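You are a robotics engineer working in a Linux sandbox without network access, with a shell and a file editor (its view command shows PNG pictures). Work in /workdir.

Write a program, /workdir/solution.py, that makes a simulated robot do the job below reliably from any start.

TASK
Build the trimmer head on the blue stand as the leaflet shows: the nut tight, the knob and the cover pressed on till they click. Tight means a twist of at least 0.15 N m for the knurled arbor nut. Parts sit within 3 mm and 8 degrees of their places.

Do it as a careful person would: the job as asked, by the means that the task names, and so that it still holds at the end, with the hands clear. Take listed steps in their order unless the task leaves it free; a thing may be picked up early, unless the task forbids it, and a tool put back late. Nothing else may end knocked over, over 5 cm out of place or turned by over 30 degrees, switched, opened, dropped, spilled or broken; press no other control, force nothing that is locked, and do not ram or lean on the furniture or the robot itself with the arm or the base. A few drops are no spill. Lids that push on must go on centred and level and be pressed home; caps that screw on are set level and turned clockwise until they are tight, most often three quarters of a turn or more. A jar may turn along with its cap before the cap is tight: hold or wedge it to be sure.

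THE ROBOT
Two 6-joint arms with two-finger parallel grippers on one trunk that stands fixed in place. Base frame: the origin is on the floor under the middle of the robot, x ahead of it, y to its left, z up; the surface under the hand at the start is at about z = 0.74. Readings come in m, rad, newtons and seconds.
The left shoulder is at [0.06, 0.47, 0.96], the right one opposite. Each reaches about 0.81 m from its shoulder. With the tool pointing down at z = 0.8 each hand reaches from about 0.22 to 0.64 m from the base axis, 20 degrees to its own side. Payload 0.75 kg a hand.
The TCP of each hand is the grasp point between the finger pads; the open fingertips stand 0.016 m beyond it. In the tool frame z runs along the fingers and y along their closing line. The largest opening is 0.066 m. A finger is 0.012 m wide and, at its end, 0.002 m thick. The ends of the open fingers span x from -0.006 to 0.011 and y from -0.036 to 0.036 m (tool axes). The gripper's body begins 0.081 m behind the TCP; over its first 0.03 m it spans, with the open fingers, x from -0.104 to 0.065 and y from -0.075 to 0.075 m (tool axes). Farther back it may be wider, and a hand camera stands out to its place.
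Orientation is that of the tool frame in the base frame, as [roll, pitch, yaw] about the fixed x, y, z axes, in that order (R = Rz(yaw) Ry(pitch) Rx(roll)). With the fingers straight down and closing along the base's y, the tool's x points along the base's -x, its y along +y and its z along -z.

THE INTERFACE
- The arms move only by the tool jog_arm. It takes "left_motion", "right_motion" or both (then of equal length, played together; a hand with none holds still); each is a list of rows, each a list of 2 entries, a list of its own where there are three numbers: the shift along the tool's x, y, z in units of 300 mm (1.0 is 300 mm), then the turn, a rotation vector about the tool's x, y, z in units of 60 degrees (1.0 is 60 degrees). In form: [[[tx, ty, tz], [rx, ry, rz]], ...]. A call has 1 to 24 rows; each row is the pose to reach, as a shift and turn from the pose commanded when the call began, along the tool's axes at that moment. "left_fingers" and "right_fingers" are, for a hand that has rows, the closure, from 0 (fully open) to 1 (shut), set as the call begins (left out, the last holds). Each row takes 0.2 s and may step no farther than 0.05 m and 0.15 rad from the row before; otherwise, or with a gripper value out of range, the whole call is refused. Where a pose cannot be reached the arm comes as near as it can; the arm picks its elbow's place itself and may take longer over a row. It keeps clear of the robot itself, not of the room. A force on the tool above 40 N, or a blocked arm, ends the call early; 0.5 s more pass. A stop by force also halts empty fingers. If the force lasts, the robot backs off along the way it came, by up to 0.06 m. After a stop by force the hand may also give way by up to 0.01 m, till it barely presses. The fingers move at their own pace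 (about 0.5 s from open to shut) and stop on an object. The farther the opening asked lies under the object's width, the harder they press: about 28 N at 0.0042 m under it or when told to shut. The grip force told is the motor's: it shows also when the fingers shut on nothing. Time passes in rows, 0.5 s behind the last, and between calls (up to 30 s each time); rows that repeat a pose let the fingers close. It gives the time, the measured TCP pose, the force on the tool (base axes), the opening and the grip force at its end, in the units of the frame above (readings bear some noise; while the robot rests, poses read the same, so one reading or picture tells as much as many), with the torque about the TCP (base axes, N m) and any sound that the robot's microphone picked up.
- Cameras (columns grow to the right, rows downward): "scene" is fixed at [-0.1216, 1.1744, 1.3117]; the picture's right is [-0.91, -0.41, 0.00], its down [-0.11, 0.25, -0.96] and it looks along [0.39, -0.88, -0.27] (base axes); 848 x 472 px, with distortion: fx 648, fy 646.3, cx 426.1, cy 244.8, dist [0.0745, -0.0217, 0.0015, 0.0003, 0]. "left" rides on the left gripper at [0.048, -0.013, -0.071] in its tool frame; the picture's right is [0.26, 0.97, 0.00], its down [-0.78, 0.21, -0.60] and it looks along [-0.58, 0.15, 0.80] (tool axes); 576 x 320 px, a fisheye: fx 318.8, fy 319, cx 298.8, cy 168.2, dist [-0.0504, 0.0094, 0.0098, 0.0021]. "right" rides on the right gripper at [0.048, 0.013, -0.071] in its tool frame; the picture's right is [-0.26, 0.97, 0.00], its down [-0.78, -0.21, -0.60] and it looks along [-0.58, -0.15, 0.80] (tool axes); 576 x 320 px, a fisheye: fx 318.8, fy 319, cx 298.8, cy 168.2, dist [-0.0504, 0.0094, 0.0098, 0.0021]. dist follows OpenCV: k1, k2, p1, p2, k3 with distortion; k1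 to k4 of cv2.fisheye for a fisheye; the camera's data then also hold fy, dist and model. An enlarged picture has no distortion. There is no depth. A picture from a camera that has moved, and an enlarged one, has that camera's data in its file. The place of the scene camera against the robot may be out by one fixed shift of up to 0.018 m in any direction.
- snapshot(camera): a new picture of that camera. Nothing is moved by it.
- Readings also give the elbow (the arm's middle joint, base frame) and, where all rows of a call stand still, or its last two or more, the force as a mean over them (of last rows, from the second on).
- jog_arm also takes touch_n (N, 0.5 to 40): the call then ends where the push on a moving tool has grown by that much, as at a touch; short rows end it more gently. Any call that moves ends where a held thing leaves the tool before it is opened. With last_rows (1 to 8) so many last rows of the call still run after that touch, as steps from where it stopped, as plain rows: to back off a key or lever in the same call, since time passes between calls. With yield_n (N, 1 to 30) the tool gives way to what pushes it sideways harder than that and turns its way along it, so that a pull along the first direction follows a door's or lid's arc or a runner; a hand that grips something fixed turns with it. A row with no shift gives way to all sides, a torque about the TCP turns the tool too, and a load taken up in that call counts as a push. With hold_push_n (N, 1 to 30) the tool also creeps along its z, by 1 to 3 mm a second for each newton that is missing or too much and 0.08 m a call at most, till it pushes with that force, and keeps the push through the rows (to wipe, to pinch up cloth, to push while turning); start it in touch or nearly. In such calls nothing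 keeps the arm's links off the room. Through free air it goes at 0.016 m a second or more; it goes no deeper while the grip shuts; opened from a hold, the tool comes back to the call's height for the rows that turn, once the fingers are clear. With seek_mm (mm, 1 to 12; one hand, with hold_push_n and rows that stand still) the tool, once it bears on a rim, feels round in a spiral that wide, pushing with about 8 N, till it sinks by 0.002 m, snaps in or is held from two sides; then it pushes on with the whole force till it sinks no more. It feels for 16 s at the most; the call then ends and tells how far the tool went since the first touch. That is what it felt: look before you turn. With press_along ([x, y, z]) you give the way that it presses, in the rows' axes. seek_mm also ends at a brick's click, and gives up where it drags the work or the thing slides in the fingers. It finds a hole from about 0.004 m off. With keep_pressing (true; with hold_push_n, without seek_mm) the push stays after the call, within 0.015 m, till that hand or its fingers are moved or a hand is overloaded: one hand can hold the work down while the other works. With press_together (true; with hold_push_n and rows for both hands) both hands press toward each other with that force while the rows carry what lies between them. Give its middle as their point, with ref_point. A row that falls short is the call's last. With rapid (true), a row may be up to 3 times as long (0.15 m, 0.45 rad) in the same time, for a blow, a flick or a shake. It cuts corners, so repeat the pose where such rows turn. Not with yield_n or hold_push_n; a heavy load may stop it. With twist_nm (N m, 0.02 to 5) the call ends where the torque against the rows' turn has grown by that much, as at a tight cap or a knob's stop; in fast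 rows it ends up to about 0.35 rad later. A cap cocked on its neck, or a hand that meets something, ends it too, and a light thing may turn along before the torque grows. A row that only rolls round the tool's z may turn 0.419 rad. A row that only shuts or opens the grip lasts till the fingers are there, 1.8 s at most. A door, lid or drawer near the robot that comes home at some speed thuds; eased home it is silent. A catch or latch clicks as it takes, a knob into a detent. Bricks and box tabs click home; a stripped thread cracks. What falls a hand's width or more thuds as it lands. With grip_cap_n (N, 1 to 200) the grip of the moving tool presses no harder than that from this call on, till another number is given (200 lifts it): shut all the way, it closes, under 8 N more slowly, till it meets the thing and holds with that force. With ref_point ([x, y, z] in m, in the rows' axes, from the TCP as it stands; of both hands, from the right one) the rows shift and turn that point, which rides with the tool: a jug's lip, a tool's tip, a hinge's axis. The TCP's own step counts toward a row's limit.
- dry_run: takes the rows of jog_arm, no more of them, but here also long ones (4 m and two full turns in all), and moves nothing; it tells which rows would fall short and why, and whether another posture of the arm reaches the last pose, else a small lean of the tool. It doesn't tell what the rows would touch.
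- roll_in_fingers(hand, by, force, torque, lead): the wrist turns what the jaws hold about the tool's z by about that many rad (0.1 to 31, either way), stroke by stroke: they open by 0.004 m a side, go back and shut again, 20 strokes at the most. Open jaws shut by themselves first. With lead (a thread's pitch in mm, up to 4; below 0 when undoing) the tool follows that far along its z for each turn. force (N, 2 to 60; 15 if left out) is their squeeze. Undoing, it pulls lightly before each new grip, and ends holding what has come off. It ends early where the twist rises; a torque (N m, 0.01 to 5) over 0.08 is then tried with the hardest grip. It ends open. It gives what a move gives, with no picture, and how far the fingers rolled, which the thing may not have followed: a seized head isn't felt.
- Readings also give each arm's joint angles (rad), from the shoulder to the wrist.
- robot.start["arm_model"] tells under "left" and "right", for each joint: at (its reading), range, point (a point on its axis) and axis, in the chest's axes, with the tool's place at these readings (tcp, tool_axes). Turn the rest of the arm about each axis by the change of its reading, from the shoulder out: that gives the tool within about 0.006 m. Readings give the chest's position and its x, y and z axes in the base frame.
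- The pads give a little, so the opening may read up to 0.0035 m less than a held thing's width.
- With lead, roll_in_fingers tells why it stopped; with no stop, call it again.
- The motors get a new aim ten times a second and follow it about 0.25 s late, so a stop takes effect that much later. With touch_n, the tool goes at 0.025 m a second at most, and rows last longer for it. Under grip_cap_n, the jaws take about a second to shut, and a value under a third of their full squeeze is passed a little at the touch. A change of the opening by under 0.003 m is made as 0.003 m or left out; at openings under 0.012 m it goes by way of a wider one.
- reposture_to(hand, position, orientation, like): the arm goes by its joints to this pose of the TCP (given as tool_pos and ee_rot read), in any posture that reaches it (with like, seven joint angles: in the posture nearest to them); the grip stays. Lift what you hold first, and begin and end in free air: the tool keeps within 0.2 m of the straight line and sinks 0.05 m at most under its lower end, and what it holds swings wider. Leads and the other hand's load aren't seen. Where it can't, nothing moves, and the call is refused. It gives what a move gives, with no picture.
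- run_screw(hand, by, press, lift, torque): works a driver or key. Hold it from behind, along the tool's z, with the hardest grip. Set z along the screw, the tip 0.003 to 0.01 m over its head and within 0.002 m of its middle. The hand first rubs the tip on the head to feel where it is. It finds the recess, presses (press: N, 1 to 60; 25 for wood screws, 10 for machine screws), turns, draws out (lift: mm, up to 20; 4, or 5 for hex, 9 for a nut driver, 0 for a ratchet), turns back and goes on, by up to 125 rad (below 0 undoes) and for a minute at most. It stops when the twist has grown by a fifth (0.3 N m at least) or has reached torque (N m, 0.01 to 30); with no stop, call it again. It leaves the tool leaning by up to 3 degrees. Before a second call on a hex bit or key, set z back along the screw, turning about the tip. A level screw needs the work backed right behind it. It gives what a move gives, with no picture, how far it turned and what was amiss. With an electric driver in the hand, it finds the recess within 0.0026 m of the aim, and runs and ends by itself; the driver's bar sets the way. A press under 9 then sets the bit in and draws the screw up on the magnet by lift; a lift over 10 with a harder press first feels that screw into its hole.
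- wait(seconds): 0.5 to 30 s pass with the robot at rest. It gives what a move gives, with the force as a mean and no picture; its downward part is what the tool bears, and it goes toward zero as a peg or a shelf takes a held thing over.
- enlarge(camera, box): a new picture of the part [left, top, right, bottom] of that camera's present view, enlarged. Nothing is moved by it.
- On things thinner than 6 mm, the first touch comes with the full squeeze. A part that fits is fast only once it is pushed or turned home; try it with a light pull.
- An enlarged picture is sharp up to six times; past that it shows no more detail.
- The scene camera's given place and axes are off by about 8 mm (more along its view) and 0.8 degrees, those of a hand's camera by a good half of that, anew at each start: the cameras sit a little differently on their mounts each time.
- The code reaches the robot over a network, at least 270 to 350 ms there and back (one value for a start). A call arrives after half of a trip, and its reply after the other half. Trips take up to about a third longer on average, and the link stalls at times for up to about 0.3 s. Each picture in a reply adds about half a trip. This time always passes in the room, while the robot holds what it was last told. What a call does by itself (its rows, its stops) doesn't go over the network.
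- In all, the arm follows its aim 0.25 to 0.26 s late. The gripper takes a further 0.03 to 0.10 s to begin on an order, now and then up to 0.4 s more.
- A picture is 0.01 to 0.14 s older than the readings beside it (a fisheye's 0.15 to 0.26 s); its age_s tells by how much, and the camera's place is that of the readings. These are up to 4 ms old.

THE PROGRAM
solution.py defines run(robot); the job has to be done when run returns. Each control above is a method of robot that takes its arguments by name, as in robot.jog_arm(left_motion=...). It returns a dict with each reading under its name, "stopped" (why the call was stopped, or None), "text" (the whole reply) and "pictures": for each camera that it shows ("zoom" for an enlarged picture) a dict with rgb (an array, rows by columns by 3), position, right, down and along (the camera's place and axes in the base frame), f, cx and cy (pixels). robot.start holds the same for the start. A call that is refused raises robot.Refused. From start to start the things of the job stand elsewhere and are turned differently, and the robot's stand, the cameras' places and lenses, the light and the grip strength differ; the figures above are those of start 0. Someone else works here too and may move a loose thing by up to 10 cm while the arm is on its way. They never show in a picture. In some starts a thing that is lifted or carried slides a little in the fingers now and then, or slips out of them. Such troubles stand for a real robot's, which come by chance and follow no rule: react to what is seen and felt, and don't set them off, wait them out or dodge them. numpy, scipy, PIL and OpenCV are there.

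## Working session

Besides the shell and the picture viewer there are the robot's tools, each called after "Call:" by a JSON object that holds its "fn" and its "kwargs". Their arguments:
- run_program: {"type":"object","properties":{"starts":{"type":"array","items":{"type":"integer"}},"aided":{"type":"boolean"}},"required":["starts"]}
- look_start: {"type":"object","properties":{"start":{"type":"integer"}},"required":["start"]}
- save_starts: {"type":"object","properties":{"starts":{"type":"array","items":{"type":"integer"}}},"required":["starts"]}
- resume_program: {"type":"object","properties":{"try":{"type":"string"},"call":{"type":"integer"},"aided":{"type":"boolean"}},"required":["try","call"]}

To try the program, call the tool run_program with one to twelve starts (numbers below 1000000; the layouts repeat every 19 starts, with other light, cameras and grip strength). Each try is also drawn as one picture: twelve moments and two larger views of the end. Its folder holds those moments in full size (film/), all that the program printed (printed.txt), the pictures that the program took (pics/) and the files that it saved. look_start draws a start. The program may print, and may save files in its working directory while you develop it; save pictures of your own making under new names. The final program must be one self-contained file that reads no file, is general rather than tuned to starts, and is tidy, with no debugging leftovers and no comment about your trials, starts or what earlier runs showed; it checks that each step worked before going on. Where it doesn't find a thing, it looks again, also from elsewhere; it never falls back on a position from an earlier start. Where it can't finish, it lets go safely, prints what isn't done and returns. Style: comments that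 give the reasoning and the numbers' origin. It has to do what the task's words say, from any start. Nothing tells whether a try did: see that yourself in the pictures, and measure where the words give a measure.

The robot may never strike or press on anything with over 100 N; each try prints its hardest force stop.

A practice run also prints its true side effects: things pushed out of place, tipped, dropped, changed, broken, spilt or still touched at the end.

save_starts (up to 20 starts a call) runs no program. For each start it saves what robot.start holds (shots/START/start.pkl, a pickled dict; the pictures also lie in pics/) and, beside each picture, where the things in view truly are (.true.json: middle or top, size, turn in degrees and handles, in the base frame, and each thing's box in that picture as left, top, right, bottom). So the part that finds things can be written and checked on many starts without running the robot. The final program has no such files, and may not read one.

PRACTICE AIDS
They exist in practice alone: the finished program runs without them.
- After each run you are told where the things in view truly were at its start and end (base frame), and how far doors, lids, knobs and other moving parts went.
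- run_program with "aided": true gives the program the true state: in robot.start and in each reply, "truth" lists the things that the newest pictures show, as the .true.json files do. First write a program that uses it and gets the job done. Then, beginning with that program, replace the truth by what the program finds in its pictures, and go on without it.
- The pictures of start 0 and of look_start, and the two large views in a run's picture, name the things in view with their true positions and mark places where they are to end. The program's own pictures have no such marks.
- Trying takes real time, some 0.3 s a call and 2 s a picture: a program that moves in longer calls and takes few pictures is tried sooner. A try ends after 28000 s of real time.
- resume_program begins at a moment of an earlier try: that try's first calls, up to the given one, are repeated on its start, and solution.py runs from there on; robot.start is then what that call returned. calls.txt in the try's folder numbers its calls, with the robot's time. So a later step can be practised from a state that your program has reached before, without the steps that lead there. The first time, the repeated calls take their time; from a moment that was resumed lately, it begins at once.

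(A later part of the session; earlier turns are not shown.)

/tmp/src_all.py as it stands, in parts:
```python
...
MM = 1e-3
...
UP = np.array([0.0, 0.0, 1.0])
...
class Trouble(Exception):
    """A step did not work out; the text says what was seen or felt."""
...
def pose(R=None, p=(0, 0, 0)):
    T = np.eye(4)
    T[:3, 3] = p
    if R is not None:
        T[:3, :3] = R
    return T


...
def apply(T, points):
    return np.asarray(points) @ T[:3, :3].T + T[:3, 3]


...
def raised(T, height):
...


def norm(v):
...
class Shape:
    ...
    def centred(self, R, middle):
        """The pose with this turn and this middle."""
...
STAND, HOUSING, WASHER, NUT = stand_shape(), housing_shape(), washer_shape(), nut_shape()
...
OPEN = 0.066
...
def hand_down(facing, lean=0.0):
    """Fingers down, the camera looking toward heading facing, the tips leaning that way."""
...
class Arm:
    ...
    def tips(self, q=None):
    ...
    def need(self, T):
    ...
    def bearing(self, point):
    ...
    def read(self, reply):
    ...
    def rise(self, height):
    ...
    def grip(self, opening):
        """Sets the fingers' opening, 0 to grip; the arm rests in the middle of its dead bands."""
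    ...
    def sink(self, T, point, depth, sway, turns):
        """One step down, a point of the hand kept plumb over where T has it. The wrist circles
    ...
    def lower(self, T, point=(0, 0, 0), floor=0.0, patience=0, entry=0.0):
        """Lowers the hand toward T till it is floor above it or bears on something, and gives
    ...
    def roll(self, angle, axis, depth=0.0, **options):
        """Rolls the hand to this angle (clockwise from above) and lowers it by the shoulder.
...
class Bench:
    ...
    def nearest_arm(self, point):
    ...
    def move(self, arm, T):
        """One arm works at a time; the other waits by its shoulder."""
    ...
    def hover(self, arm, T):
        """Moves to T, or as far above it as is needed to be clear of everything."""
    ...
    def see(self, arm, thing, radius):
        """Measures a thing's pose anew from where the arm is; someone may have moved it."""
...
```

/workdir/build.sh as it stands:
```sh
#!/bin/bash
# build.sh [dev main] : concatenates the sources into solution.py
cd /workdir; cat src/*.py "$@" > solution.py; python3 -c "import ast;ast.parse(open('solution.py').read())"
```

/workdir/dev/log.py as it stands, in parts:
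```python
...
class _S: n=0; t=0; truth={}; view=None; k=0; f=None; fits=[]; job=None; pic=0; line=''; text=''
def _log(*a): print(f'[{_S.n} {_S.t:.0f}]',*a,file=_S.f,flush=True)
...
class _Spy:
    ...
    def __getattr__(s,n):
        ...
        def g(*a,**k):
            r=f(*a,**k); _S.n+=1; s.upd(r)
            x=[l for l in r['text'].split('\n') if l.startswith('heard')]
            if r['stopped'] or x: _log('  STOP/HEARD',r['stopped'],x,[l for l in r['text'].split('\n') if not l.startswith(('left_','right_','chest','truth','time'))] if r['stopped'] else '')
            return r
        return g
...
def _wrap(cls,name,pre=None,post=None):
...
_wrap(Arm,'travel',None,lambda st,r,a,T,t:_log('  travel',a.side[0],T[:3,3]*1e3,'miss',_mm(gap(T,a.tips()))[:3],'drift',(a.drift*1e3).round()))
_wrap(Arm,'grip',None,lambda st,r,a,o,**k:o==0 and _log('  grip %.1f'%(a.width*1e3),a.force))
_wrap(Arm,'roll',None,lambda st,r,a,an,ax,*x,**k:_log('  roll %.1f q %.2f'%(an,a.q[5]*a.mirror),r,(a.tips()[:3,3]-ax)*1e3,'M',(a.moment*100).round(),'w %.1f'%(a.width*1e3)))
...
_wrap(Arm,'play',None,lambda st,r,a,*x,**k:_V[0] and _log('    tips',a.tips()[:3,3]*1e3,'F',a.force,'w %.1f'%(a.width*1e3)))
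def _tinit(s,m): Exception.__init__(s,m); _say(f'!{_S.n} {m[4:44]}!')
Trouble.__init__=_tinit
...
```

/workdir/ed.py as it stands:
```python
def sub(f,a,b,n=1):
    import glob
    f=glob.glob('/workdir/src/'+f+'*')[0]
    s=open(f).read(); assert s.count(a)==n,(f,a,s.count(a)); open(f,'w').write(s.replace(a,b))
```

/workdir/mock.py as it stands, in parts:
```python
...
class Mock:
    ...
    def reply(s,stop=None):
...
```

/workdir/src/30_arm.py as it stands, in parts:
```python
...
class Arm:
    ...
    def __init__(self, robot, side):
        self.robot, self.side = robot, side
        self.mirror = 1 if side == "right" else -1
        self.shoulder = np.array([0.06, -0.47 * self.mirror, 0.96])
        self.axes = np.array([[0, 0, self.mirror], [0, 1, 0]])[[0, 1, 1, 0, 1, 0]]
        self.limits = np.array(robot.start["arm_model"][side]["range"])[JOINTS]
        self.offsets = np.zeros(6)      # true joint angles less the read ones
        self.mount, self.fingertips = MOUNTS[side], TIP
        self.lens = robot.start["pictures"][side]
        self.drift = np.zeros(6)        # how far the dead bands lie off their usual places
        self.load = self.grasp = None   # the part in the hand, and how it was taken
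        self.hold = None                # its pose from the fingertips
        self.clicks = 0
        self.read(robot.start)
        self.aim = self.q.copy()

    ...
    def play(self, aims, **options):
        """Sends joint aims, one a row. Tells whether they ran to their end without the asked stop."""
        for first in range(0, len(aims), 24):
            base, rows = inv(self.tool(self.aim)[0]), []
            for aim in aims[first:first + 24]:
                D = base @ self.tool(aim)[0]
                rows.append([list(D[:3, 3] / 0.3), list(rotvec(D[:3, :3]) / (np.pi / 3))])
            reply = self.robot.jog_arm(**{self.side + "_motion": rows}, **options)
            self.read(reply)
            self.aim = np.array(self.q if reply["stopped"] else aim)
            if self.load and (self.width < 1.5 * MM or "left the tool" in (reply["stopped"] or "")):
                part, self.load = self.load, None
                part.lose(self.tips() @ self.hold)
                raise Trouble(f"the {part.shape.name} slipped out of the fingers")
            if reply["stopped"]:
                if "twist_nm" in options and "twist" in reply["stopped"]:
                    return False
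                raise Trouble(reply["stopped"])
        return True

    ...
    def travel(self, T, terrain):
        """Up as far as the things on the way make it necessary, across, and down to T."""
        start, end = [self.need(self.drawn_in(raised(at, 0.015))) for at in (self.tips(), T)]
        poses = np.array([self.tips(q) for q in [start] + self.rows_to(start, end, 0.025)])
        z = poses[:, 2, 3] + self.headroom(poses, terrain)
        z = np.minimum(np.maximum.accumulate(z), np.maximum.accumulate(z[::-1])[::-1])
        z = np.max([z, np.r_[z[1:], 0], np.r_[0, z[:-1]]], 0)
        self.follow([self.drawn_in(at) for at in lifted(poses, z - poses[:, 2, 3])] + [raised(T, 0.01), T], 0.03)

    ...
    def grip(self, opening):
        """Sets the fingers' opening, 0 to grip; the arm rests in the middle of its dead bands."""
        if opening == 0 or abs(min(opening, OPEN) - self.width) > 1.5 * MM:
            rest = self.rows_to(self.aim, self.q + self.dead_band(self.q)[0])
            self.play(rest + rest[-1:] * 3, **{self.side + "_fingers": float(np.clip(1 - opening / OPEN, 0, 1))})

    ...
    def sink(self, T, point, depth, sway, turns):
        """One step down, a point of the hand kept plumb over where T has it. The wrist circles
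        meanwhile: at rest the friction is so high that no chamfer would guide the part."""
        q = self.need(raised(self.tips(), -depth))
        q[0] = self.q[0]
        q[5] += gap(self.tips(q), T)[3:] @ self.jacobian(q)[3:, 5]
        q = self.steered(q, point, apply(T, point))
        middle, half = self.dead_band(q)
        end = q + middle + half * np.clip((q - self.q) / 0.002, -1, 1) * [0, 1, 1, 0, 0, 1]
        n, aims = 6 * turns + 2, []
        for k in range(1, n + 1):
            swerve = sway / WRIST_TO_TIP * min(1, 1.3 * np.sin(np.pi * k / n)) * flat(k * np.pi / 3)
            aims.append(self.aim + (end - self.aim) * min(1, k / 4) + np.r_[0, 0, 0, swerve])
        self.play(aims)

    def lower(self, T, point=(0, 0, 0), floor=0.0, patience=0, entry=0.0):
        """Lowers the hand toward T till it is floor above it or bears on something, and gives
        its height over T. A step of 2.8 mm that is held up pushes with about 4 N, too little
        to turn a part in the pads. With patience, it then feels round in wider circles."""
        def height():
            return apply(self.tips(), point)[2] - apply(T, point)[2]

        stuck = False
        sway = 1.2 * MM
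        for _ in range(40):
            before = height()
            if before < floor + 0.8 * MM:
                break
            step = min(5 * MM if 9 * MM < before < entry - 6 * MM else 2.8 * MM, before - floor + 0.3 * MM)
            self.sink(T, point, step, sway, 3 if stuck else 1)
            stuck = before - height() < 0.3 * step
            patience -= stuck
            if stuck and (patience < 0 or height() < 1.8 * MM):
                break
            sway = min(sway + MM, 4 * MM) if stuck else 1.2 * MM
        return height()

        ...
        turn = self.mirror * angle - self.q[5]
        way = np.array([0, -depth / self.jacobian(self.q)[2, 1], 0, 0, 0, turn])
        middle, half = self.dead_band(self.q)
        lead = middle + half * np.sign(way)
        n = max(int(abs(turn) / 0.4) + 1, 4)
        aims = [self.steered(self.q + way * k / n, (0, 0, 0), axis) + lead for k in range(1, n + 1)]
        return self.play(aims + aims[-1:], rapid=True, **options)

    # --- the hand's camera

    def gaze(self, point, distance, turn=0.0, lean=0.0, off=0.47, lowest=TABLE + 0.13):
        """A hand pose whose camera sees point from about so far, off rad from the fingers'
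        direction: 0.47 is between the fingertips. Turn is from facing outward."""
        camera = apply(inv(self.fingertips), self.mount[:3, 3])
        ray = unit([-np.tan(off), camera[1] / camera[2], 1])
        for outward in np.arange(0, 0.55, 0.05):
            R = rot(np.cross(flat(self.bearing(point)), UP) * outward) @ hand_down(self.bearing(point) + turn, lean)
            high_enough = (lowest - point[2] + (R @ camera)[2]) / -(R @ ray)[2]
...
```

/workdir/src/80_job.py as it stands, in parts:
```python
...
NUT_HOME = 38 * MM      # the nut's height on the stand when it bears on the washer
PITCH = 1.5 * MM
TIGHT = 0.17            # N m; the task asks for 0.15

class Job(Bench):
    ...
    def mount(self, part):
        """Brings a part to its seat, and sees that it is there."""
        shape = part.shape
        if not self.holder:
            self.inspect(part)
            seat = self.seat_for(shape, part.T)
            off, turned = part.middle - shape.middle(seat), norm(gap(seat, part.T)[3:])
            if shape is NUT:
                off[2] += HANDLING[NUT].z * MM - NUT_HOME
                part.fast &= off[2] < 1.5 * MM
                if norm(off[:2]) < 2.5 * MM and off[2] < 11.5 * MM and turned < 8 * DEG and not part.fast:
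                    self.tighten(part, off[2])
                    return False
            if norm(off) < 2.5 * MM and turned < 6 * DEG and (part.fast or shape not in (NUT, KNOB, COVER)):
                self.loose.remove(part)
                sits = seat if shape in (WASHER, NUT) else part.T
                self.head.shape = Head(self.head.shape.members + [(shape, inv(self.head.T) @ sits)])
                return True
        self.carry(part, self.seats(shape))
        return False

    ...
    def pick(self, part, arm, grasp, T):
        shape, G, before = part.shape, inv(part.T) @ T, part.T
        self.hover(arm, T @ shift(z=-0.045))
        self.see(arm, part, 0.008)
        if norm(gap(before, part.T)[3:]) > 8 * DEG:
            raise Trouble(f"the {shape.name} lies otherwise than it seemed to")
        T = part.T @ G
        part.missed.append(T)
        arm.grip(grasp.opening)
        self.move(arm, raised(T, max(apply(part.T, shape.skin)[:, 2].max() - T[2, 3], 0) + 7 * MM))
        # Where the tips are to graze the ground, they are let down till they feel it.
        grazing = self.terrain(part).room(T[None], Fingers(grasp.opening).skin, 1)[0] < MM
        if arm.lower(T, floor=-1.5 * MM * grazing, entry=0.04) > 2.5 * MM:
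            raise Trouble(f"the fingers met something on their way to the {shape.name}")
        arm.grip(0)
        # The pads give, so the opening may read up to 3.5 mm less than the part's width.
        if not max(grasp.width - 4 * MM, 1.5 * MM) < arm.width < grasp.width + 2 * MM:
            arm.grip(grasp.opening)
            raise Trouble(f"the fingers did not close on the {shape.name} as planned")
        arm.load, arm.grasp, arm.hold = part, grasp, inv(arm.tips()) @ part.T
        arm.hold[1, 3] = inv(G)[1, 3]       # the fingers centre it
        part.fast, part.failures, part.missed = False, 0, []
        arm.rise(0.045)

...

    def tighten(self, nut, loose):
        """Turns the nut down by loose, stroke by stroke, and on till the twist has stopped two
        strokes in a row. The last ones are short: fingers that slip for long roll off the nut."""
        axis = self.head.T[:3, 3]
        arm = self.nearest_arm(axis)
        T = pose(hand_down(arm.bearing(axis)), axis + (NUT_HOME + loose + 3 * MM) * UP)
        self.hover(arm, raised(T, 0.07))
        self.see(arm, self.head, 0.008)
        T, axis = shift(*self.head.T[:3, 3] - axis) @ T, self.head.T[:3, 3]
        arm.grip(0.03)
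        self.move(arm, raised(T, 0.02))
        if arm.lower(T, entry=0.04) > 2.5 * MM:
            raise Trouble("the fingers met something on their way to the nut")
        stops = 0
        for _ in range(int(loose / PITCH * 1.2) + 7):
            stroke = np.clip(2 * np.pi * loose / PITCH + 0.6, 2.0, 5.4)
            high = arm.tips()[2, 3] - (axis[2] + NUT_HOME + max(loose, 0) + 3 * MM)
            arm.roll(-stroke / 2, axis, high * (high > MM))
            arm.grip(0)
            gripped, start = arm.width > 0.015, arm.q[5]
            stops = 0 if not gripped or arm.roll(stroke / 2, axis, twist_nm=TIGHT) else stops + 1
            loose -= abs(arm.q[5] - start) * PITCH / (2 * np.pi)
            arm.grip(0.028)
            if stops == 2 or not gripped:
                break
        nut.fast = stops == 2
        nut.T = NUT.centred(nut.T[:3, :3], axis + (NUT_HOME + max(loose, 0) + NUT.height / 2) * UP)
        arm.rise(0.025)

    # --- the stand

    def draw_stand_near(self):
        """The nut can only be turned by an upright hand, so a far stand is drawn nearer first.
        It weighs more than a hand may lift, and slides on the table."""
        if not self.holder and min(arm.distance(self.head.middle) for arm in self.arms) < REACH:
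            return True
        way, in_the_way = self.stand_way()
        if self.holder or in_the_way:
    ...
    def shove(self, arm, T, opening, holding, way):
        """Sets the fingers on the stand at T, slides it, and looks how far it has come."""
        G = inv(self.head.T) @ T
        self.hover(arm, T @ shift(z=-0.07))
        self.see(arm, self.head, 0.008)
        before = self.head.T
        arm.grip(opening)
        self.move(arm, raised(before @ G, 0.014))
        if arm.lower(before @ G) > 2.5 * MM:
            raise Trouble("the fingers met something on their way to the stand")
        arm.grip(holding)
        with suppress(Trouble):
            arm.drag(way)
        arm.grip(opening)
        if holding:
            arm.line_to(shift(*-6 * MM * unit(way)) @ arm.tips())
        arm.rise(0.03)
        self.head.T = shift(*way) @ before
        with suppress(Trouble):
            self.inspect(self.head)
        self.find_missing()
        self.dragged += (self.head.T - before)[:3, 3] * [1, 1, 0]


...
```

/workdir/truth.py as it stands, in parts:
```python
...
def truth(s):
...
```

```bash
cd /workdir && grep -n "roll\|STOP" runs/029_start15/log.txt | cut -c1-150 | grep -v "roll -" | head -12; python3 - <<'E'
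from ed import sub
sub('30','''"twist" in reply["stopped"]''','''"torque grew" in reply["stopped"]''')
sub('30','''        self.clicks = 0
''','''        self.shut, self.clicks = False, 0
''')
sub('30','''        if opening == 0 or abs(min(opening, OPEN) - self.width) > 1.5 * MM:
''','''        self.shut = opening == 0
        if self.shut or abs(min(opening, OPEN) - self.width) > 1.5 * MM:
''')
sub('30','''        start, end = [self.need(''','''        if self.shut and not self.load:     # a step was broken off, perhaps with the fingers on the stand
            self.grip(self.width + 0.01)
        start, end = [self.need(''')
sub('30','''        stuck = False
        sway = 1.2 * MM
''','''        stuck, sway = False, 1.2 * MM
        for _ in range(2):
            if height() > entry and norm((apply(self.tips(), point) - apply(T, point))[:2]) > 2 * MM:
                self.sink(T, point, 0, sway, 1)
''')
sub('30','''np.clip((q - self.q) / 0.002, -1, 1) * [0, 1, 1, 0, 0, 1]''','''np.clip((q - self.q) / 0.002, -1, 1) * [0, 0.7, 0.7, 0, 0, 1]''')
sub('80','''        self.move(arm, raised(T, max(apply(part.T, shape.skin)[:, 2].max() - T[2, 3], 0) + 7 * MM))
''','''        entry = apply(part.T, shape.skin)[:, 2].max() - T[2, 3] + 2 * MM
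        self.move(arm, raised(T, entry + 7 * MM))
''')
sub('80','floor=-1.5 * MM * grazing, entry=0.04)','floor=-1.5 * MM * grazing, entry=entry)')
s=open('src/80_job.py').read()
a=s.index('    def tighten'); b=s.index('    # --- the stand')
s=s[:a]+'''    def tighten(self, nut, loose):
        """Runs the nut down by loose, till the twist rises, and then pulls it tight. Those last
        strokes are short, since fingers that slip for long roll off the nut."""
        arm = self.nearest_arm(self.head.middle)

        def on_nut():
            height = NUT_HOME + max(loose, 0) + 4 * MM
            return pose(hand_down(arm.bearing(self.head.middle)), self.head.T[:3, 3] + height * UP)

        self.hover(arm, raised(on_nut(), 0.07))
        self.see(arm, self.head, 0.008)
        arm.grip(0.032)
        self.move(arm, raised(on_nut(), 0.021))
        if arm.lower(on_nut(), entry=0.014) > 2.5 * MM:
            raise Trouble("the fingers met something on their way to the nut")
        for _ in range(12):
            angle = np.clip(2 * np.pi * loose / PITCH + 0.6, 2.5, 5.4)
            turned, resisted = arm.stroke(on_nut()[:3, 3], angle, SNUG)
            loose -= turned * PITCH / (2 * np.pi)
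            if loose < (PITCH if resisted else -PITCH):
                break
        nut.fast = sum(arm.stroke(on_nut()[:3, 3], 1.6, t)[1] for t in (0.15, 0.2, 0.25, 0.15, 0.1, 0.05)) > 0
        nut.T = NUT.centred(nut.T[:3, :3], self.head.T[:3, 3] + (NUT_HOME + max(loose, 0) + NUT.height / 2) * UP)
        arm.rise(0.025)

'''+s[b:]
s=s.replace("TIGHT = 0.17            # N m; the task asks for 0.15","SNUG, TIGHT = 0.06, 0.15    # N m")
s=s.replace("self.tighten(part, off[2])","self.tighten(part, min(off[2], 9 * MM))")
s=s.replace("if arm.lower(before @ G) > 2.5","if arm.lower(before @ G, floor=MM, entry=0.011) > 3.5").replace("raised(before @ G, 0.014)","raised(before @ G, 0.019)")
open('src/80_job.py','w').write(s)
sub('30','''    # --- the hand's camera
''','''    def stroke(self, point, angle, twist):
        """Rolls the open fingers back round point, grips, turns clockwise by angle and lets go.
        Gives how far they turned, and whether they were stopped by that twist (N m)."""
        high = self.tips()[2, 3] - point[2]
        self.roll(-angle / 2, point, high - MM if high > 2 * MM else 0)
        self.grip(0)
        if self.width < 0.015:
            raise Trouble("the fingers missed the nut")
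        start = self.q[5]
        resisted = not self.roll(angle / 2, point, twist_nm=twist)
        self.grip(0.028)
        return abs(self.q[5] - start), resisted

    # --- the hand's camera
''')
s=open('dev/log.py').read()
s=s.replace("_V=[0]\n","""def _stk(st,r,a,p,an,tw):
    if _S.truth: a.robot.snapshot(camera=a.side); _S.pic+=1; _log('  stroke',tw,r,[(_S.truth[k][0]['yaw'],_S.truth[k][0]['centre'][2]) for k in('nut','housing','stand')])
_wrap(Arm,'stroke',None,_stk)
_wrap(Arm,'read',None,lambda st,r,a,rep:setattr(a,'ff',rep[a.side+'_finger_force']))
_V=[0]
""").replace("_log('  grip %.1f'%(a.width*1e3),a.force)","_log('  grip %.1f'%(a.width*1e3),a.ff,a.force)")
s=s.replace(""",[l for l in r['text'].split('\\n') if not l.startswith(('left_','right_','chest','truth','time'))] if r['stopped'] else '')""",")")
s=s.replace("{m[4:44]}","{m.split(\":\")[-1][4:44]}")
open('dev/log.py','w').write(s)
E
./build.sh dev/log.py
```

```text
139:[175 387]   roll 2.7 q 2.70 True [-1.3  0.2 48.6] M [-19.   5.  11.] w 18.6
142:[179 398]   roll 2.7 q 2.70 True [-2.5  1.8 43.9] M [-17.   1.  11.] w 18.9
145:[183 409]   roll 2.7 q 2.71 True [ 0.2  0.2 42.1] M [-16.  10.   8.] w 18.6
148:[187 420]   roll 2.7 q 2.70 True [ 0.4  0.1 40.2] M [-11.   6.   9.] w 18.6
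151:[191 431]   roll 2.7 q 2.70 True [-1.4  0.7 38.1] M [-4. 15.  9.] w 18.6
154:[195 442]   roll 2.7 q 2.70 True [-0.8  0.4 37.2] M [ 9. 13.  6.] w 18.9
157:[199 455]   roll 2.7 q 2.70 True [-0.7  0.7 37.4] M [10. -3. 29.] w 18.6
160:[203 464]   STOP/HEARD stopped in row 3 (left hand): the torque grew by the amount asked; the commanded pose is now the measured one [] ["left joi
162:[203 464]   roll 2.7 q -2.37 None [-0.2  2.6 37.7] M [ -2.   8. -10.] w 18.6
163:[204 467]   STOP/HEARD stopped in row 12 (left hand): the arm was blocked; the commanded pose is now the measured one [] ["left joints allow a tur
166:[205 470]   STOP/HEARD stopped in row 9 (left hand): the arm was blocked; the commanded pose is now the measured one [] ["left joints allow a turn
169:[206 472]   STOP/HEARD stopped in row 8 (left hand): the force on the tool passed its limit at 40 N (the readings are from after the stop); the co
```

Call:
{"fn": "run_program", "kwargs": {"starts": [15,3,0,9], "aided": true}}

```text
start 15: the program ran to its end; ended at 1146 s after 535 calls; force stops 0; side effects: none; picture: runs/030_start15/film.png
truly, at the start (base frame, m): arbor stand middle [0.344, 0.032, 0.766], turned -180.0 degrees; head housing middle [0.466, 0.337, 0.77], turned 32.0 degrees; line eyelet middle [0.479, 0.2, 0.759], turned -170.0 degrees; line eyelet middle [0.366, 0.178, 0.75], turned -73.0 degrees; clamp washer middle [0.343, 0.358, 0.758], turned -90.0 degrees; bump spring middle [0.314, -0.071, 0.763], turned -177.0 degrees; wound line spool middle [0.484, -0.083, 0.774], turned 59.0 degrees; knurled arbor nut middle [0.331, 0.135, 0.748], turned 81.0 degrees; bump knob middle [0.311, -0.263, 0.76], turned -92.0 degrees; head cover middle [0.431, -0.215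, 0.761], turned -90.0 degrees; housing board middle [0.401, 0.298, 0.748], turned -90.0 degrees; spool board middle [0.397, -0.162, 0.744], turned -90.0 degrees; trimmer head leaflet middle [0.702, 0.078, 0.873], turned -82.0 degrees
truly, at the end (base frame, m): arbor stand middle [0.345, 0.031, 0.766], turned -180.0 degrees; head housing middle [0.345, 0.031, 0.791], turned 0.0 degrees; line eyelet middle [0.391, 0.031, 0.793], turned 180.0 degrees; line eyelet middle [0.3, 0.032, 0.793], turned 180.0 degrees; clamp washer middle [0.346, 0.031, 0.776], turned -133.0 degrees; bump spring middle [0.346, 0.031, 0.792], turned -173.0 degrees; wound line spool middle [0.345, 0.031, 0.807], turned 128.0 degrees; knurled arbor nut middle [0.345, 0.031, 0.786], turned 73.0 degrees; bump knob middle [0.345, 0.031, 0.835], turned 165.0 degrees; head cover middle [0.345, 0.031, 0.817], turned -104.0 degrees; housing board middle [0.401, 0.298, 0.748], turned -90.0 degrees; spool board middle [0.397, -0.162, 0.744], turned -90.0 degrees; green work t-shirt middle [0.679, -0.448, 0.8], its own corners (two of the hem, then the upper outer ends) [[0.714, -0.364, 0.747], [0.696, -0.404, 0.746], [0.635, -0.373, 0.763], [0.651, -0.367, 0.746]], the middle of its top edge [0.671, -0.466, 0.841], 10% lying open
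 hou:l0/43 >0/53+ was:l0/30 >0/52 !124 washer slipped out of the fingers!+ nut:l0/43 !141 fingers met something on their way to th! nut:l0/43 >1/52 T9.0+ eye:l0/42 >1/50+ eye:l10/47 >12/51+ spr:r10/44 >9/55+ spo:r20/51 !401 fingers met something on their way to th! spo:r20/53 >21/51+ kno:r20/31 !448 fingers met something on their way to th! kno:r20/38 >20/52+ cov:r20/40 >22/51+ T=1146 n=535 cpu=71

start 3: the program ran to its end; ended at 2472 s after 1221 calls; force stops 0; side effects: none; picture: runs/030_start3/film.png
truly, at the start (base frame, m): arbor stand middle [0.478, -0.036, 0.766], turned 93.0 degrees; head housing middle [0.54, 0.22, 0.77], turned 73.0 degrees; line eyelet middle [0.531, 0.118, 0.759], turned 72.0 degrees; line eyelet middle [0.391, 0.119, 0.759], turned -130.0 degrees; clamp washer middle [0.393, 0.262, 0.758], turned -86.0 degrees; bump spring middle [0.397, -0.198, 0.763], turned 42.0 degrees; wound line spool middle [0.566, -0.155, 0.774], turned -78.0 degrees; knurled arbor nut middle [0.443, 0.099, 0.757], turned -72.0 degrees; bump knob middle [0.415, -0.262, 0.76], turned 79.0 degrees; head cover middle [0.537, -0.327, 0.761], turned 121.0 degrees; housing board middle [0.455, 0.206, 0.748], turned -86.0 degrees; spool board middle [0.484, -0.253, 0.744], turned -86.0 degrees
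truly, at the end (base frame, m): arbor stand middle [0.402, -0.042, 0.766], turned 87.0 degrees; head housing middle [0.402, -0.042, 0.791], turned 88.0 degrees; line eyelet middle [0.401, -0.088, 0.793], turned 88.0 degrees; line eyelet middle [0.404, 0.004, 0.793], turned -92.0 degrees; clamp washer middle [0.402, -0.042, 0.776], turned -152.0 degrees; bump spring middle [0.294, 0.013, 0.754], turned 68.0 degrees; wound line spool middle [0.403, -0.043, 0.802], turned 27.0 degrees; knurled arbor nut middle [0.402, -0.042, 0.786], turned -159.0 degrees; bump knob middle [0.415, -0.262, 0.76], turned 79.0 degrees; head cover middle [0.537, -0.327, 0.761], turned 121.0 degrees; spool board middle [0.484, -0.253, 0.744], turned -86.0 degrees; housing board middle [0.455, 0.206, 0.748], turned -86.0 degrees
Not done: spool, knob, cover. Last trouble: it does not come right
 shover20/54[-70 -10] !86 fingers met something on their way to th! shover20/54[-70 -10] hou:l20/47 >19/53+ was:l20/37 >20/54+ nut:l20/47 >21/54 T9.0 !276 fingers missed the nut! T1.5 !288 fingers met something on their way to th! T1.8 T1.7+ eye:l20/52 !469 fingers met something on their way to th! eye:l20/52 !480 fingers met something on their way to th! eye:l20/56F _19/53 eye:r0/46 >3/51+ eye:l10/44 !555 fingers met something on their way to th! eye:l10/44 >10/56+ spr:r10/41 >8/52+ spo:r20/53 >16/49 !673 spool stops 9 mm above its seat! >22/47 !692 spool stops 3 mm above its seat! _23/47 spo:r10/51 >14/50 !746 spool stops 2 mm above its seat! >15/50 spo:r10/52 >12/51 spo:r10/52 >12/51 spo:r10/52 >10/52 spo:r10/52 >10/52 spo:r10/52 >8/52 spo:r10/52 >11/51 spo:r10/52 >12/51 spo:r10/51 >6/53 spo:r10/51 >8/52 spo:r10/51 >7/53 spo:r10/51 >6/53 spo:r10/52 >12/51 spo:r10/51 >9/52 !1219 oes not come right! T=2472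 n=1221 cpu=115

start 0: the program ran to its end; ended at 3053 s after 1375 calls; force stops 0; side effects: none; picture: runs/030_start0/film.png
truly, at the start (base frame, m): arbor stand middle [0.446, 0.033, 0.766], turned -2.0 degrees; head housing middle [0.525, 0.275, 0.77], turned -133.0 degrees; line eyelet middle [0.324, 0.24, 0.745], turned 158.0 degrees; line eyelet middle [0.327, 0.016, 0.75], turned -173.0 degrees; clamp washer middle [0.43, 0.35, 0.758], turned -114.0 degrees; bump spring middle [0.346, -0.144, 0.763], turned 82.0 degrees; wound line spool middle [0.445, -0.172, 0.774], turned 46.0 degrees; knurled arbor nut middle [0.449, 0.172, 0.757], turned -102.0 degrees; bump knob middle [0.287, -0.103, 0.757], turned -65.0 degrees; head cover middle [0.413, -0.292, 0.761], turned -100.0 degrees; housing board middle [0.458, 0.272, 0.748], turned -114.0 degrees; spool board middle [0.376, -0.194, 0.744], turned -97.0 degrees
truly, at the end (base frame, m): arbor stand middle [0.404, 0.045, 0.766], turned -2.0 degrees; head housing middle [0.404, 0.045, 0.791], turned 179.0 degrees; line eyelet middle [0.358, 0.046, 0.793], turned -1.0 degrees; line eyelet middle [0.45, 0.043, 0.793], turned 179.0 degrees; clamp washer middle [0.403, 0.045, 0.776], turned -102.0 degrees; bump spring middle [0.323, 0.131, 0.754], turned -58.0 degrees; wound line spool middle [0.403, 0.046, 0.802], turned -172.0 degrees; knurled arbor nut middle [0.404, 0.045, 0.786], turned 131.0 degrees; bump knob middle [0.287, -0.103, 0.757], turned -65.0 degrees; head cover middle [0.413, -0.292, 0.761], turned -100.0 degrees; green work t-shirt middle [0.611, -0.506, 0.8], its own corners (two of the hem, then the upper outer ends) [[0.656, -0.427, 0.747], [0.633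, -0.465, 0.746], [0.577, -0.426, 0.763], [0.594, -0.423, 0.746]], the middle of its top edge [0.601, -0.524, 0.841], 10% lying open; housing board middle [0.458, 0.272, 0.748], turned -114.0 degrees; small laundry basket middle [0.606, -0.513, 0.785], turned -97.0 degrees; spool board middle [0.376, -0.194, 0.744], turned -97.0 degrees
Not done: spool, knob, cover. Last trouble: it does not come right
 shovel20/54[-40  19] hou:l10/50 >10/52+ was:l10/37 >10/52+ nut:l10/46 >12/51 T9.0 !276 fingers missed the nut! T1.5 !288 fingers met something on their way to th! T1.6 !298 fingers met something on their way to th! T1.4 T1.6+ eye:l0/36F _0/37 eye:l45/40F _44/29 eye:l0/39 >0/53+ eye:r30/47 !534 fingers met something on their way to th! eye:r10/53F _9/49 eye:l20/49 !590 fingers met something on their way to th! eye:l20/49 >17/54+ spr:r20/39 >20/55+ spo:r20/43 >20/55 !724 spool stops 6 mm above its seat! >21/54 spo:l10/52 >10/52 spo:l10/52 >9/52 spo:l10/52 >12/51 spo:l10/52 >15/50 spo:l10/52 >9/53 spo:l10/52 >16/50 spo:l10/52 >8/53 spo:l10/52 >9/53 spo:l10/52 >9/52 spo:l10/52 >13/51 spo:l10/52 >11/52 spo:l10/52 >8/53 spo:l10/52 >12/51 spo:l10/52 >8/53 spo:l10/52 >14/50 spo:l10/52 >11/52 !1373 oes not come right! T=3052 n=1375 cpu=127

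start 9: the program ran to its end; ended at 1409 s after 575 calls; force stops 0; side effects: none; picture: runs/030_start9/film.png
truly, at the start (base frame, m): arbor stand middle [0.348, -0.153, 0.766], turned -34.0 degrees; head housing middle [0.537, 0.127, 0.77], turned -103.0 degrees; line eyelet middle [0.534, -0.049, 0.745], turned 70.0 degrees; line eyelet middle [0.357, -0.027, 0.75], turned 76.0 degrees; clamp washer middle [0.407, 0.143, 0.758], turned -104.0 degrees; bump spring middle [0.264, -0.401, 0.763], turned 37.0 degrees; wound line spool middle [0.388, -0.314, 0.774], turned -87.0 degrees; knurled arbor nut middle [0.432, 0.052, 0.757], turned 75.0 degrees; bump knob middle [0.25, -0.459, 0.76], turned -126.0 degrees; head cover middle [0.374, -0.438, 0.761], turned -104.0 degrees; housing board middle [0.448, 0.071, 0.748], turned -104.0 degrees; spool board middle [0.353, -0.379, 0.744], turned -104.0 degrees; trimmer head leaflet middle [0.648, -0.248, 0.873], turned -99.0 degrees; green work t-shirt middle [0.541, -0.72, 0.8], its own corners (two of the hem, then the upper outer ends) [[0.595, -0.646, 0.747], [0.568, -0.681, 0.746], [0.516, -0.636, 0.763], [0.534, -0.634, 0.746]], the middle of its top edge [0.529, -0.736, 0.841], 10% lying open; small laundry basket middle [0.535, -0.725, 0.785], turned -104.0 degrees
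truly, at the end (base frame, m): arbor stand middle [0.349, -0.152, 0.766], turned -34.0 degrees; head housing middle [0.348, -0.152, 0.791], turned 148.0 degrees; line eyelet middle [0.425, 0.005, 0.758], turned -104.0 degrees; line eyelet middle [0.357, -0.027, 0.75], turned 76.0 degrees; clamp washer middle [0.348, -0.152, 0.776], turned -100.0 degrees; bump spring middle [0.264, -0.401, 0.763], turned 37.0 degrees; wound line spool middle [0.388, -0.314, 0.774], turned -87.0 degrees; knurled arbor nut middle [0.349, -0.152, 0.786], turned -102.0 degrees; bump knob middle [0.25, -0.459, 0.76], turned -126.0 degrees; head cover middle [0.374, -0.438, 0.761], turned -104.0 degrees; spool board middle [0.353, -0.379, 0.744], turned -104.0 degrees; green work t-shirt middle [0.541, -0.72, 0.8], its own corners (two of the hem, then the upper outer ends) [[0.595, -0.646, 0.747], [0.568, -0.681, 0.746], [0.516, -0.636, 0.763], [0.534, -0.634, 0.746]], the middle of its top edge [0.529, -0.736, 0.841], 10% lying open; small laundry basket middle [0.535, -0.725, 0.785], turned -104.0 degrees; trimmer head leaflet middle [0.648, -0.248, 0.873], turned -99.0 degrees
truly, parts that move: brown shipping carton front bottom flap turns from 90 (shut) to 0 (open) degrees: 0 at the start, 0 to 0 on the way, 0 at the end
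Not done: eyelet, eyelet, spring, spool, knob, cover. Last trouble: the eyelet lies otherwise than it seemed to
 hou:l40/49 >40/55 !115 left arm does not reach [ 0.4 -0.2  0.8]! _39/53 hou:r0/48 !149 housing slipped out of the fingers! hou:r0/48 >0/46+ was:l0/48 _1/52 was:r0/52 >1/43+ nut:r20/56 >19/50 T9.0+ eye:l45/58F !401 fingers met something on their way to th! eye:l45/58F _43/53 eye:r45/54F !455 fingers met something on their way to th! eye:r45/53F !471 fingers met something on their way to th! eye:l45/54E !483 fingers met something on their way to th! eye:l40/55E !495 fingers met something on their way to th! eye:l30/55F !507 fingers met something on their way to th! eye:l30/56E _28/48 eye:l30/47F !535 eyelet lies otherwise than it seemed to! eye:l40/53E _54/51 eye:r60/56 !573 eyelet lies otherwise than it seemed to! T=1408 n=575 cpu=129
```

View /workdir/runs/030_start15/film.png

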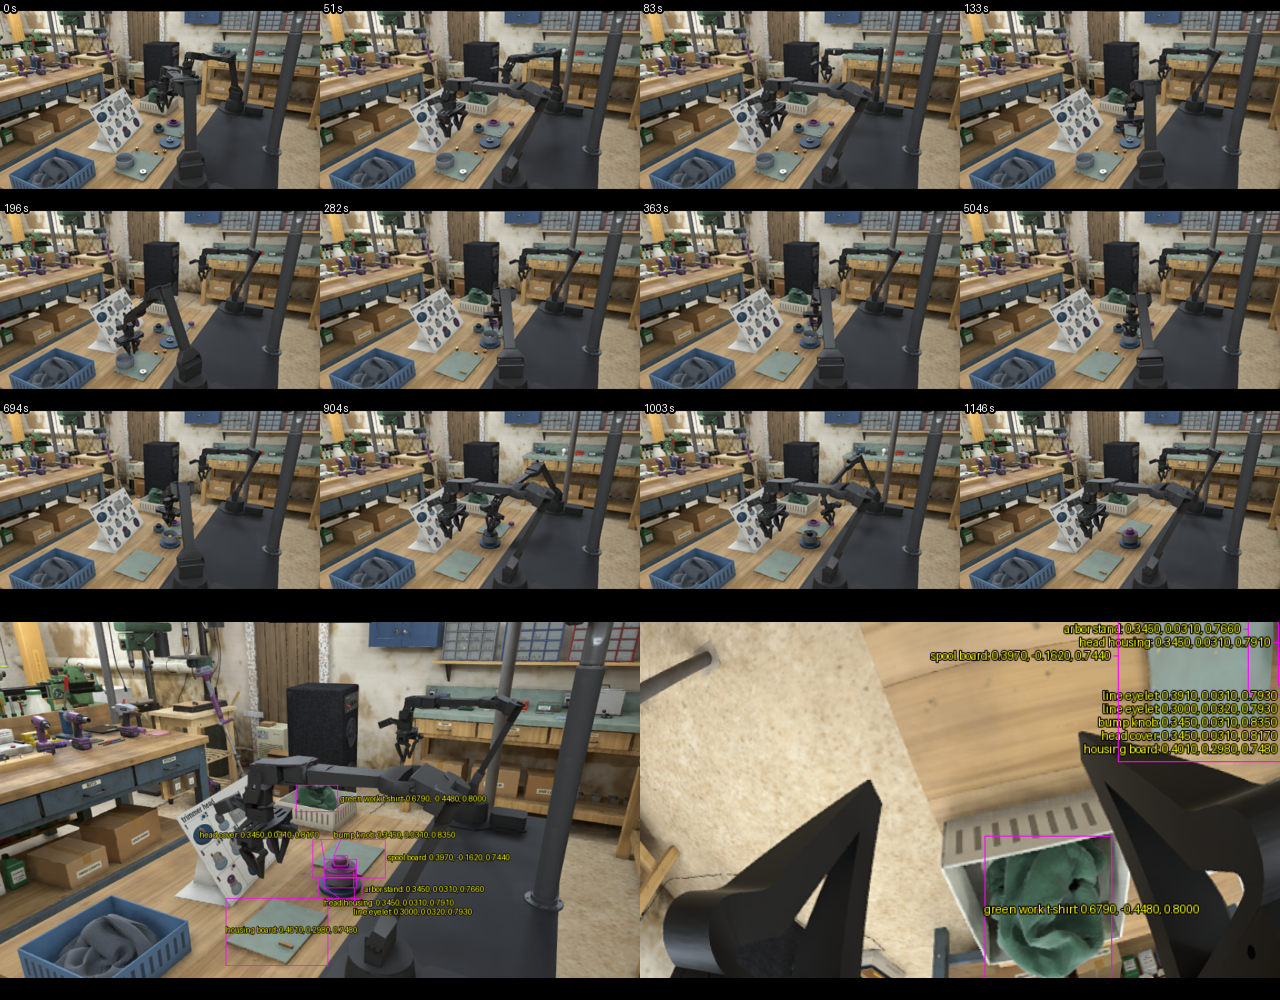

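```bash
cd /workdir; for s in 15 3 0 9; do echo "== $s"; grep -B1 "met something" runs/030_start$s/log.txt | grep lower | cut -c1-330; done; for s in 15 3 0 9; do echo "== $s"; grep "stroke" runs/030_start$s/log.txt | sed 's/np.float64//; s/\(\.[0-9][0-9]\)[0-9]\{5,\}/\1/' | sed -n '5,15p' | cut -c1-100;  grep " grip " runs/030_start$s/log.txt | sed -n '5p'; done
```

```text
== 15
[141 324]   lower  |[-0.2 -1.3 21.1] F2 |[ 0.5 -1.3 20.4] F1
[401 855]   lower  |[-0.9 -1.2 29.7] F-0 |[-0.9  0.4 27.8] F2 |[-1.3 -1.1 23.9] F1 |[-0.8  0.  21.6] F2 |[-1.9 -1.4 18.2] F2 |[-0.7 -0.  17.4] F1
[448 958]   lower  |[ 1.6 -0.3 23.4] F1 |[ 1.2  0.9 22.8] F2
== 3
[86 211]   lower  |[-0.4 -0.1 13.6] F2 |[ 0.7  0.6 13. ] F1
[288 640]   lower  |[ 0.1 -0.4 26. ] F-1 |[-0.2 -0.4 25.6] F0
[469 924]   lower  |[-0.2 -1.1 21.3] F-1 |[-0.   0.  20.4] F1 |[-0.2  0.1 19.1] F1 |[-0.9  1.1 16.7] F1 |[ 0.7  0.4 17.2] F1
[480 945]   lower  |[-0.3  0.8 19.2] F1 |[-0.8  0.4 17.9] F1 |[-0.9 -0.6 16.5] F1 |[ 0.4 -0.3 15.9] F2
[555 1109]   lower  |[ 0.4 -0.8 18. ] F2 |[ 1.1 -0.9 17.5] F2
== 0
[288 677]   lower  |[ 0.7  0.3 28.9] F-2 |[ 0.8 -1.1 29. ] F2
[298 695]   lower  |[-0.6 -0.2 16.2] F1 |[ 0.2 -0.9 15.9] F2
[534 1172]   lower  |[-0.7 -0.2 18.8] F0 |[-0.2 -0.8 15.9] F2 |[-1.7 -1.2 12.5] F1 |[ 0.1 -0.4  9.2] F2 |[-0.7 -1.7  5. ] F2 |[0.9 1.  4.2] F1
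[590 1315]   lower  |[ 1.6  0.3 19.5] F-0 |[ 1.5  0.5 18. ] F1 |[ 1.8  0.6 16.9] F1 |[ 2.4  0.8 15.4] F2 |[ 2.3 -0.4 14.4] F2 |[ 2.9 -0.2 13.2] F2 |[ 2.8  0.1 11.2] F2 |[ 2.9 -0.   9.8] F2 |[ 2.3 -0.3  8.4] F0 |[ 3.2 -0.5  6.9] F2 |[ 2.4 -0.9  5.2] F1 |[ 2.3 -0.4  3.7] F1 |[ 2.2 -0.8  3.2] F1
== 9
[401 931]   lower  |[-1.1  0.2 11. ] F0 |[-0.5 -0.8 10.5] F1
[455 1081]   lower  |[-3.  -0.8 12.7] F0 |[-1.6 -0.9 12.6] F-2 |[-1.4  0.3 12.7] F2
[471 1128]   lower  |[-0.9 -0.1 13.9] F-1 |[-0.4 -0.8 12.7] F1 |[-1.8  0.2 12.2] F2
[483 1164]   lower  |[ 0.1 -1.6  8.6] F-1 |[-1.  -0.4  5.2] F2 |[-0.3 -1.7  4.6] F2
[495 1198]   lower  |[ 0.3 -0.6 11.2] F-0 |[-0.6  0.4  7.8] F3 |[ 0.3 -1.   6.9] F2 |[ 0.3 -0.3  4.2] F2 |[ 0.8 -2.4  3.7] F2
[507 1230]   lower  |[0.8 1.1 9.6] F-1 |[-0.6  0.8  7.3] F2 |[0.3 1.5 5.1] F1 |[ 1.8 -0.   4.6] F2
== 15
[208 468]   stroke 0.06 ((5.40), False) [(-109.0, 0.791), (0.0, 0.791), (-180.0, 0.766)]
[213 480]   stroke 0.06 ((5.40), False) [(-51.0, 0.79), (0.0, 0.791), (-180.0, 0.766)]
[218 494]   stroke 0.06 ((5.40), False) [(-7.0, 0.789), (0.0, 0.791), (-180.0, 0.766)]
[223 504]   stroke 0.06 ((2.50), False) [(-145.0, 0.788), (0.0, 0.791), (-180.0, 0.766)]
[228 514]   stroke 0.06 ((2.50), False) [(66.0, 0.787), (0.0, 0.791), (-180.0, 0.766)]
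[233 524]   stroke 0.06 ((2.50), False) [(-84.0, 0.787), (0.0, 0.791), (-180.0, 0.766)]
[238 532]   stroke 0.15 ((1.60), False) [(-178.0, 0.786), (0.0, 0.791), (-180.0, 0.766)]
[243 540]   stroke 0.2 ((1.59), False) [(93.0, 0.786), (0.0, 0.791), (-180.0, 0.766)]
[248 548]   stroke 0.25 ((1.48), True) [(73.0, 0.786), (0.0, 0.791), (-180.0, 0.766)]
[253 556]   stroke 0.15 ((0.95), True) [(72.0, 0.786), (0.0, 0.791), (-180.0, 0.766)]
[258 562]   stroke 0.1 ((0.08), True) [(85.0, 0.786), (0.0, 0.791), (-180.0, 0.766)]
[190 424]   grip 18.6 32.9 [-3.9  5.5  0.7]
== 3
[259 582]   stroke 0.06 ((5.40), False) [(134.0, 0.788), (96.0, 0.791), (95.0, 0.766)]
[264 592]   stroke 0.06 ((1.23), True) [(63.0, 0.788), (96.0, 0.791), (95.0, 0.766)]
[269 603]   stroke 0.06 ((5.39), False) [(122.0, 0.787), (90.0, 0.791), (88.0, 0.766)]
[274 614]   stroke 0.06 ((4.64), False) [(-95.0, 0.786), (88.0, 0.791), (87.0, 0.766)]
[277 619]   stroke 0.06 None [(-95.0, 0.786), (88.0, 0.791), (87.0, 0.766)]
[312 686]   stroke 0.06 ((0.75), True) [(-125.0, 0.786), (88.0, 0.791), (87.0, 0.766)]
[317 692]   stroke 0.06 ((0.17), True) [(-118.0, 0.786), (88.0, 0.791), (87.0, 0.766)]
[322 699]   stroke 0.06 ((0.44), True) [(-137.0, 0.786), (88.0, 0.791), (87.0, 0.766)]
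[327 706]   stroke 0.06 ((0.06), True) [(-137.0, 0.786), (88.0, 0.791), (87.0, 0.766)]
[332 713]   stroke 0.15 ((0.25), True) [(-138.0, 0.786), (88.0, 0.791), (87.0, 0.766)]
[337 720]   stroke 0.2 ((0.33), True) [(-138.0, 0.786), (88.0, 0.791), (87.0, 0.766)]
[236 521]   grip 18.9 32.1 [ 0.4 -0.2  0.6]
== 0
[254 606]   stroke 0.06 ((5.40), False) [(143.0, 0.789), (179.0, 0.791), (-1.0, 0.766)]
[259 620]   stroke 0.06 ((5.40), False) [(-163.0, 0.788), (179.0, 0.791), (-1.0, 0.766)]
[264 634]   stroke 0.06 ((5.39), False) [(-110.0, 0.786), (179.0, 0.791), (-1.0, 0.766)]
[269 644]   stroke 0.06 ((2.12), True) [(130.0, 0.786), (179.0, 0.791), (-1.0, 0.766)]
[274 651]   stroke 0.15 ((0.11), True) [(130.0, 0.786), (179.0, 0.791), (-1.0, 0.766)]
[277 655]   stroke 0.2 None [(130.0, 0.786), (179.0, 0.791), (-1.0, 0.766)]
[318 733]   stroke 0.06 ((0.06), True) [(143.0, 0.786), (179.0, 0.791), (-1.0, 0.766)]
[323 741]   stroke 0.15 ((0.63), True) [(130.0, 0.786), (179.0, 0.791), (-1.0, 0.766)]
[328 749]   stroke 0.2 ((1.15), True) [(130.0, 0.786), (179.0, 0.791), (-1.0, 0.766)]
[333 758]   stroke 0.25 ((1.59), False) [(130.0, 0.786), (179.0, 0.791), (-1.0, 0.766)]
[338 765]   stroke 0.15 ((0.09), True) [(130.0, 0.786), (179.0, 0.791), (-1.0, 0.766)]
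[231 545]   grip 18.5 28.2 [-3.9  3.8 -0.4]
== 9
[345 817]   stroke 0.06 ((5.40), False) [(164.0, 0.788), (148.0, 0.791), (-34.0, 0.766)]
[350 830]   stroke 0.06 ((5.40), False) [(-147.0, 0.787), (148.0, 0.791), (-34.0, 0.766)]
[355 844]   stroke 0.06 ((5.40), True) [(-90.0, 0.786), (148.0, 0.791), (-34.0, 0.766)]
[360 854]   stroke 0.15 ((1.59), False) [(-102.0, 0.786), (147.0, 0.791), (-34.0, 0.766)]
[365 861]   stroke 0.2 ((0.22), True) [(-82.0, 0.786), (147.0, 0.791), (-34.0, 0.766)]
[370 868]   stroke 0.25 ((0.87), True) [(-103.0, 0.786), (147.0, 0.791), (-34.0, 0.766)]
[375 876]   stroke 0.15 ((0.23), True) [(-103.0, 0.786), (148.0, 0.791), (-34.0, 0.766)]
[380 882]   stroke 0.1 ((0.20), True) [(-103.0, 0.786), (148.0, 0.791), (-34.0, 0.766)]
[385 889]   stroke 0.05 ((0.16), True) [(-102.0, 0.786), (148.0, 0.791), (-34.0, 0.766)]
[245 591]   grip 30.6 33.1 [-1.3 -3.5 -0.4]
```

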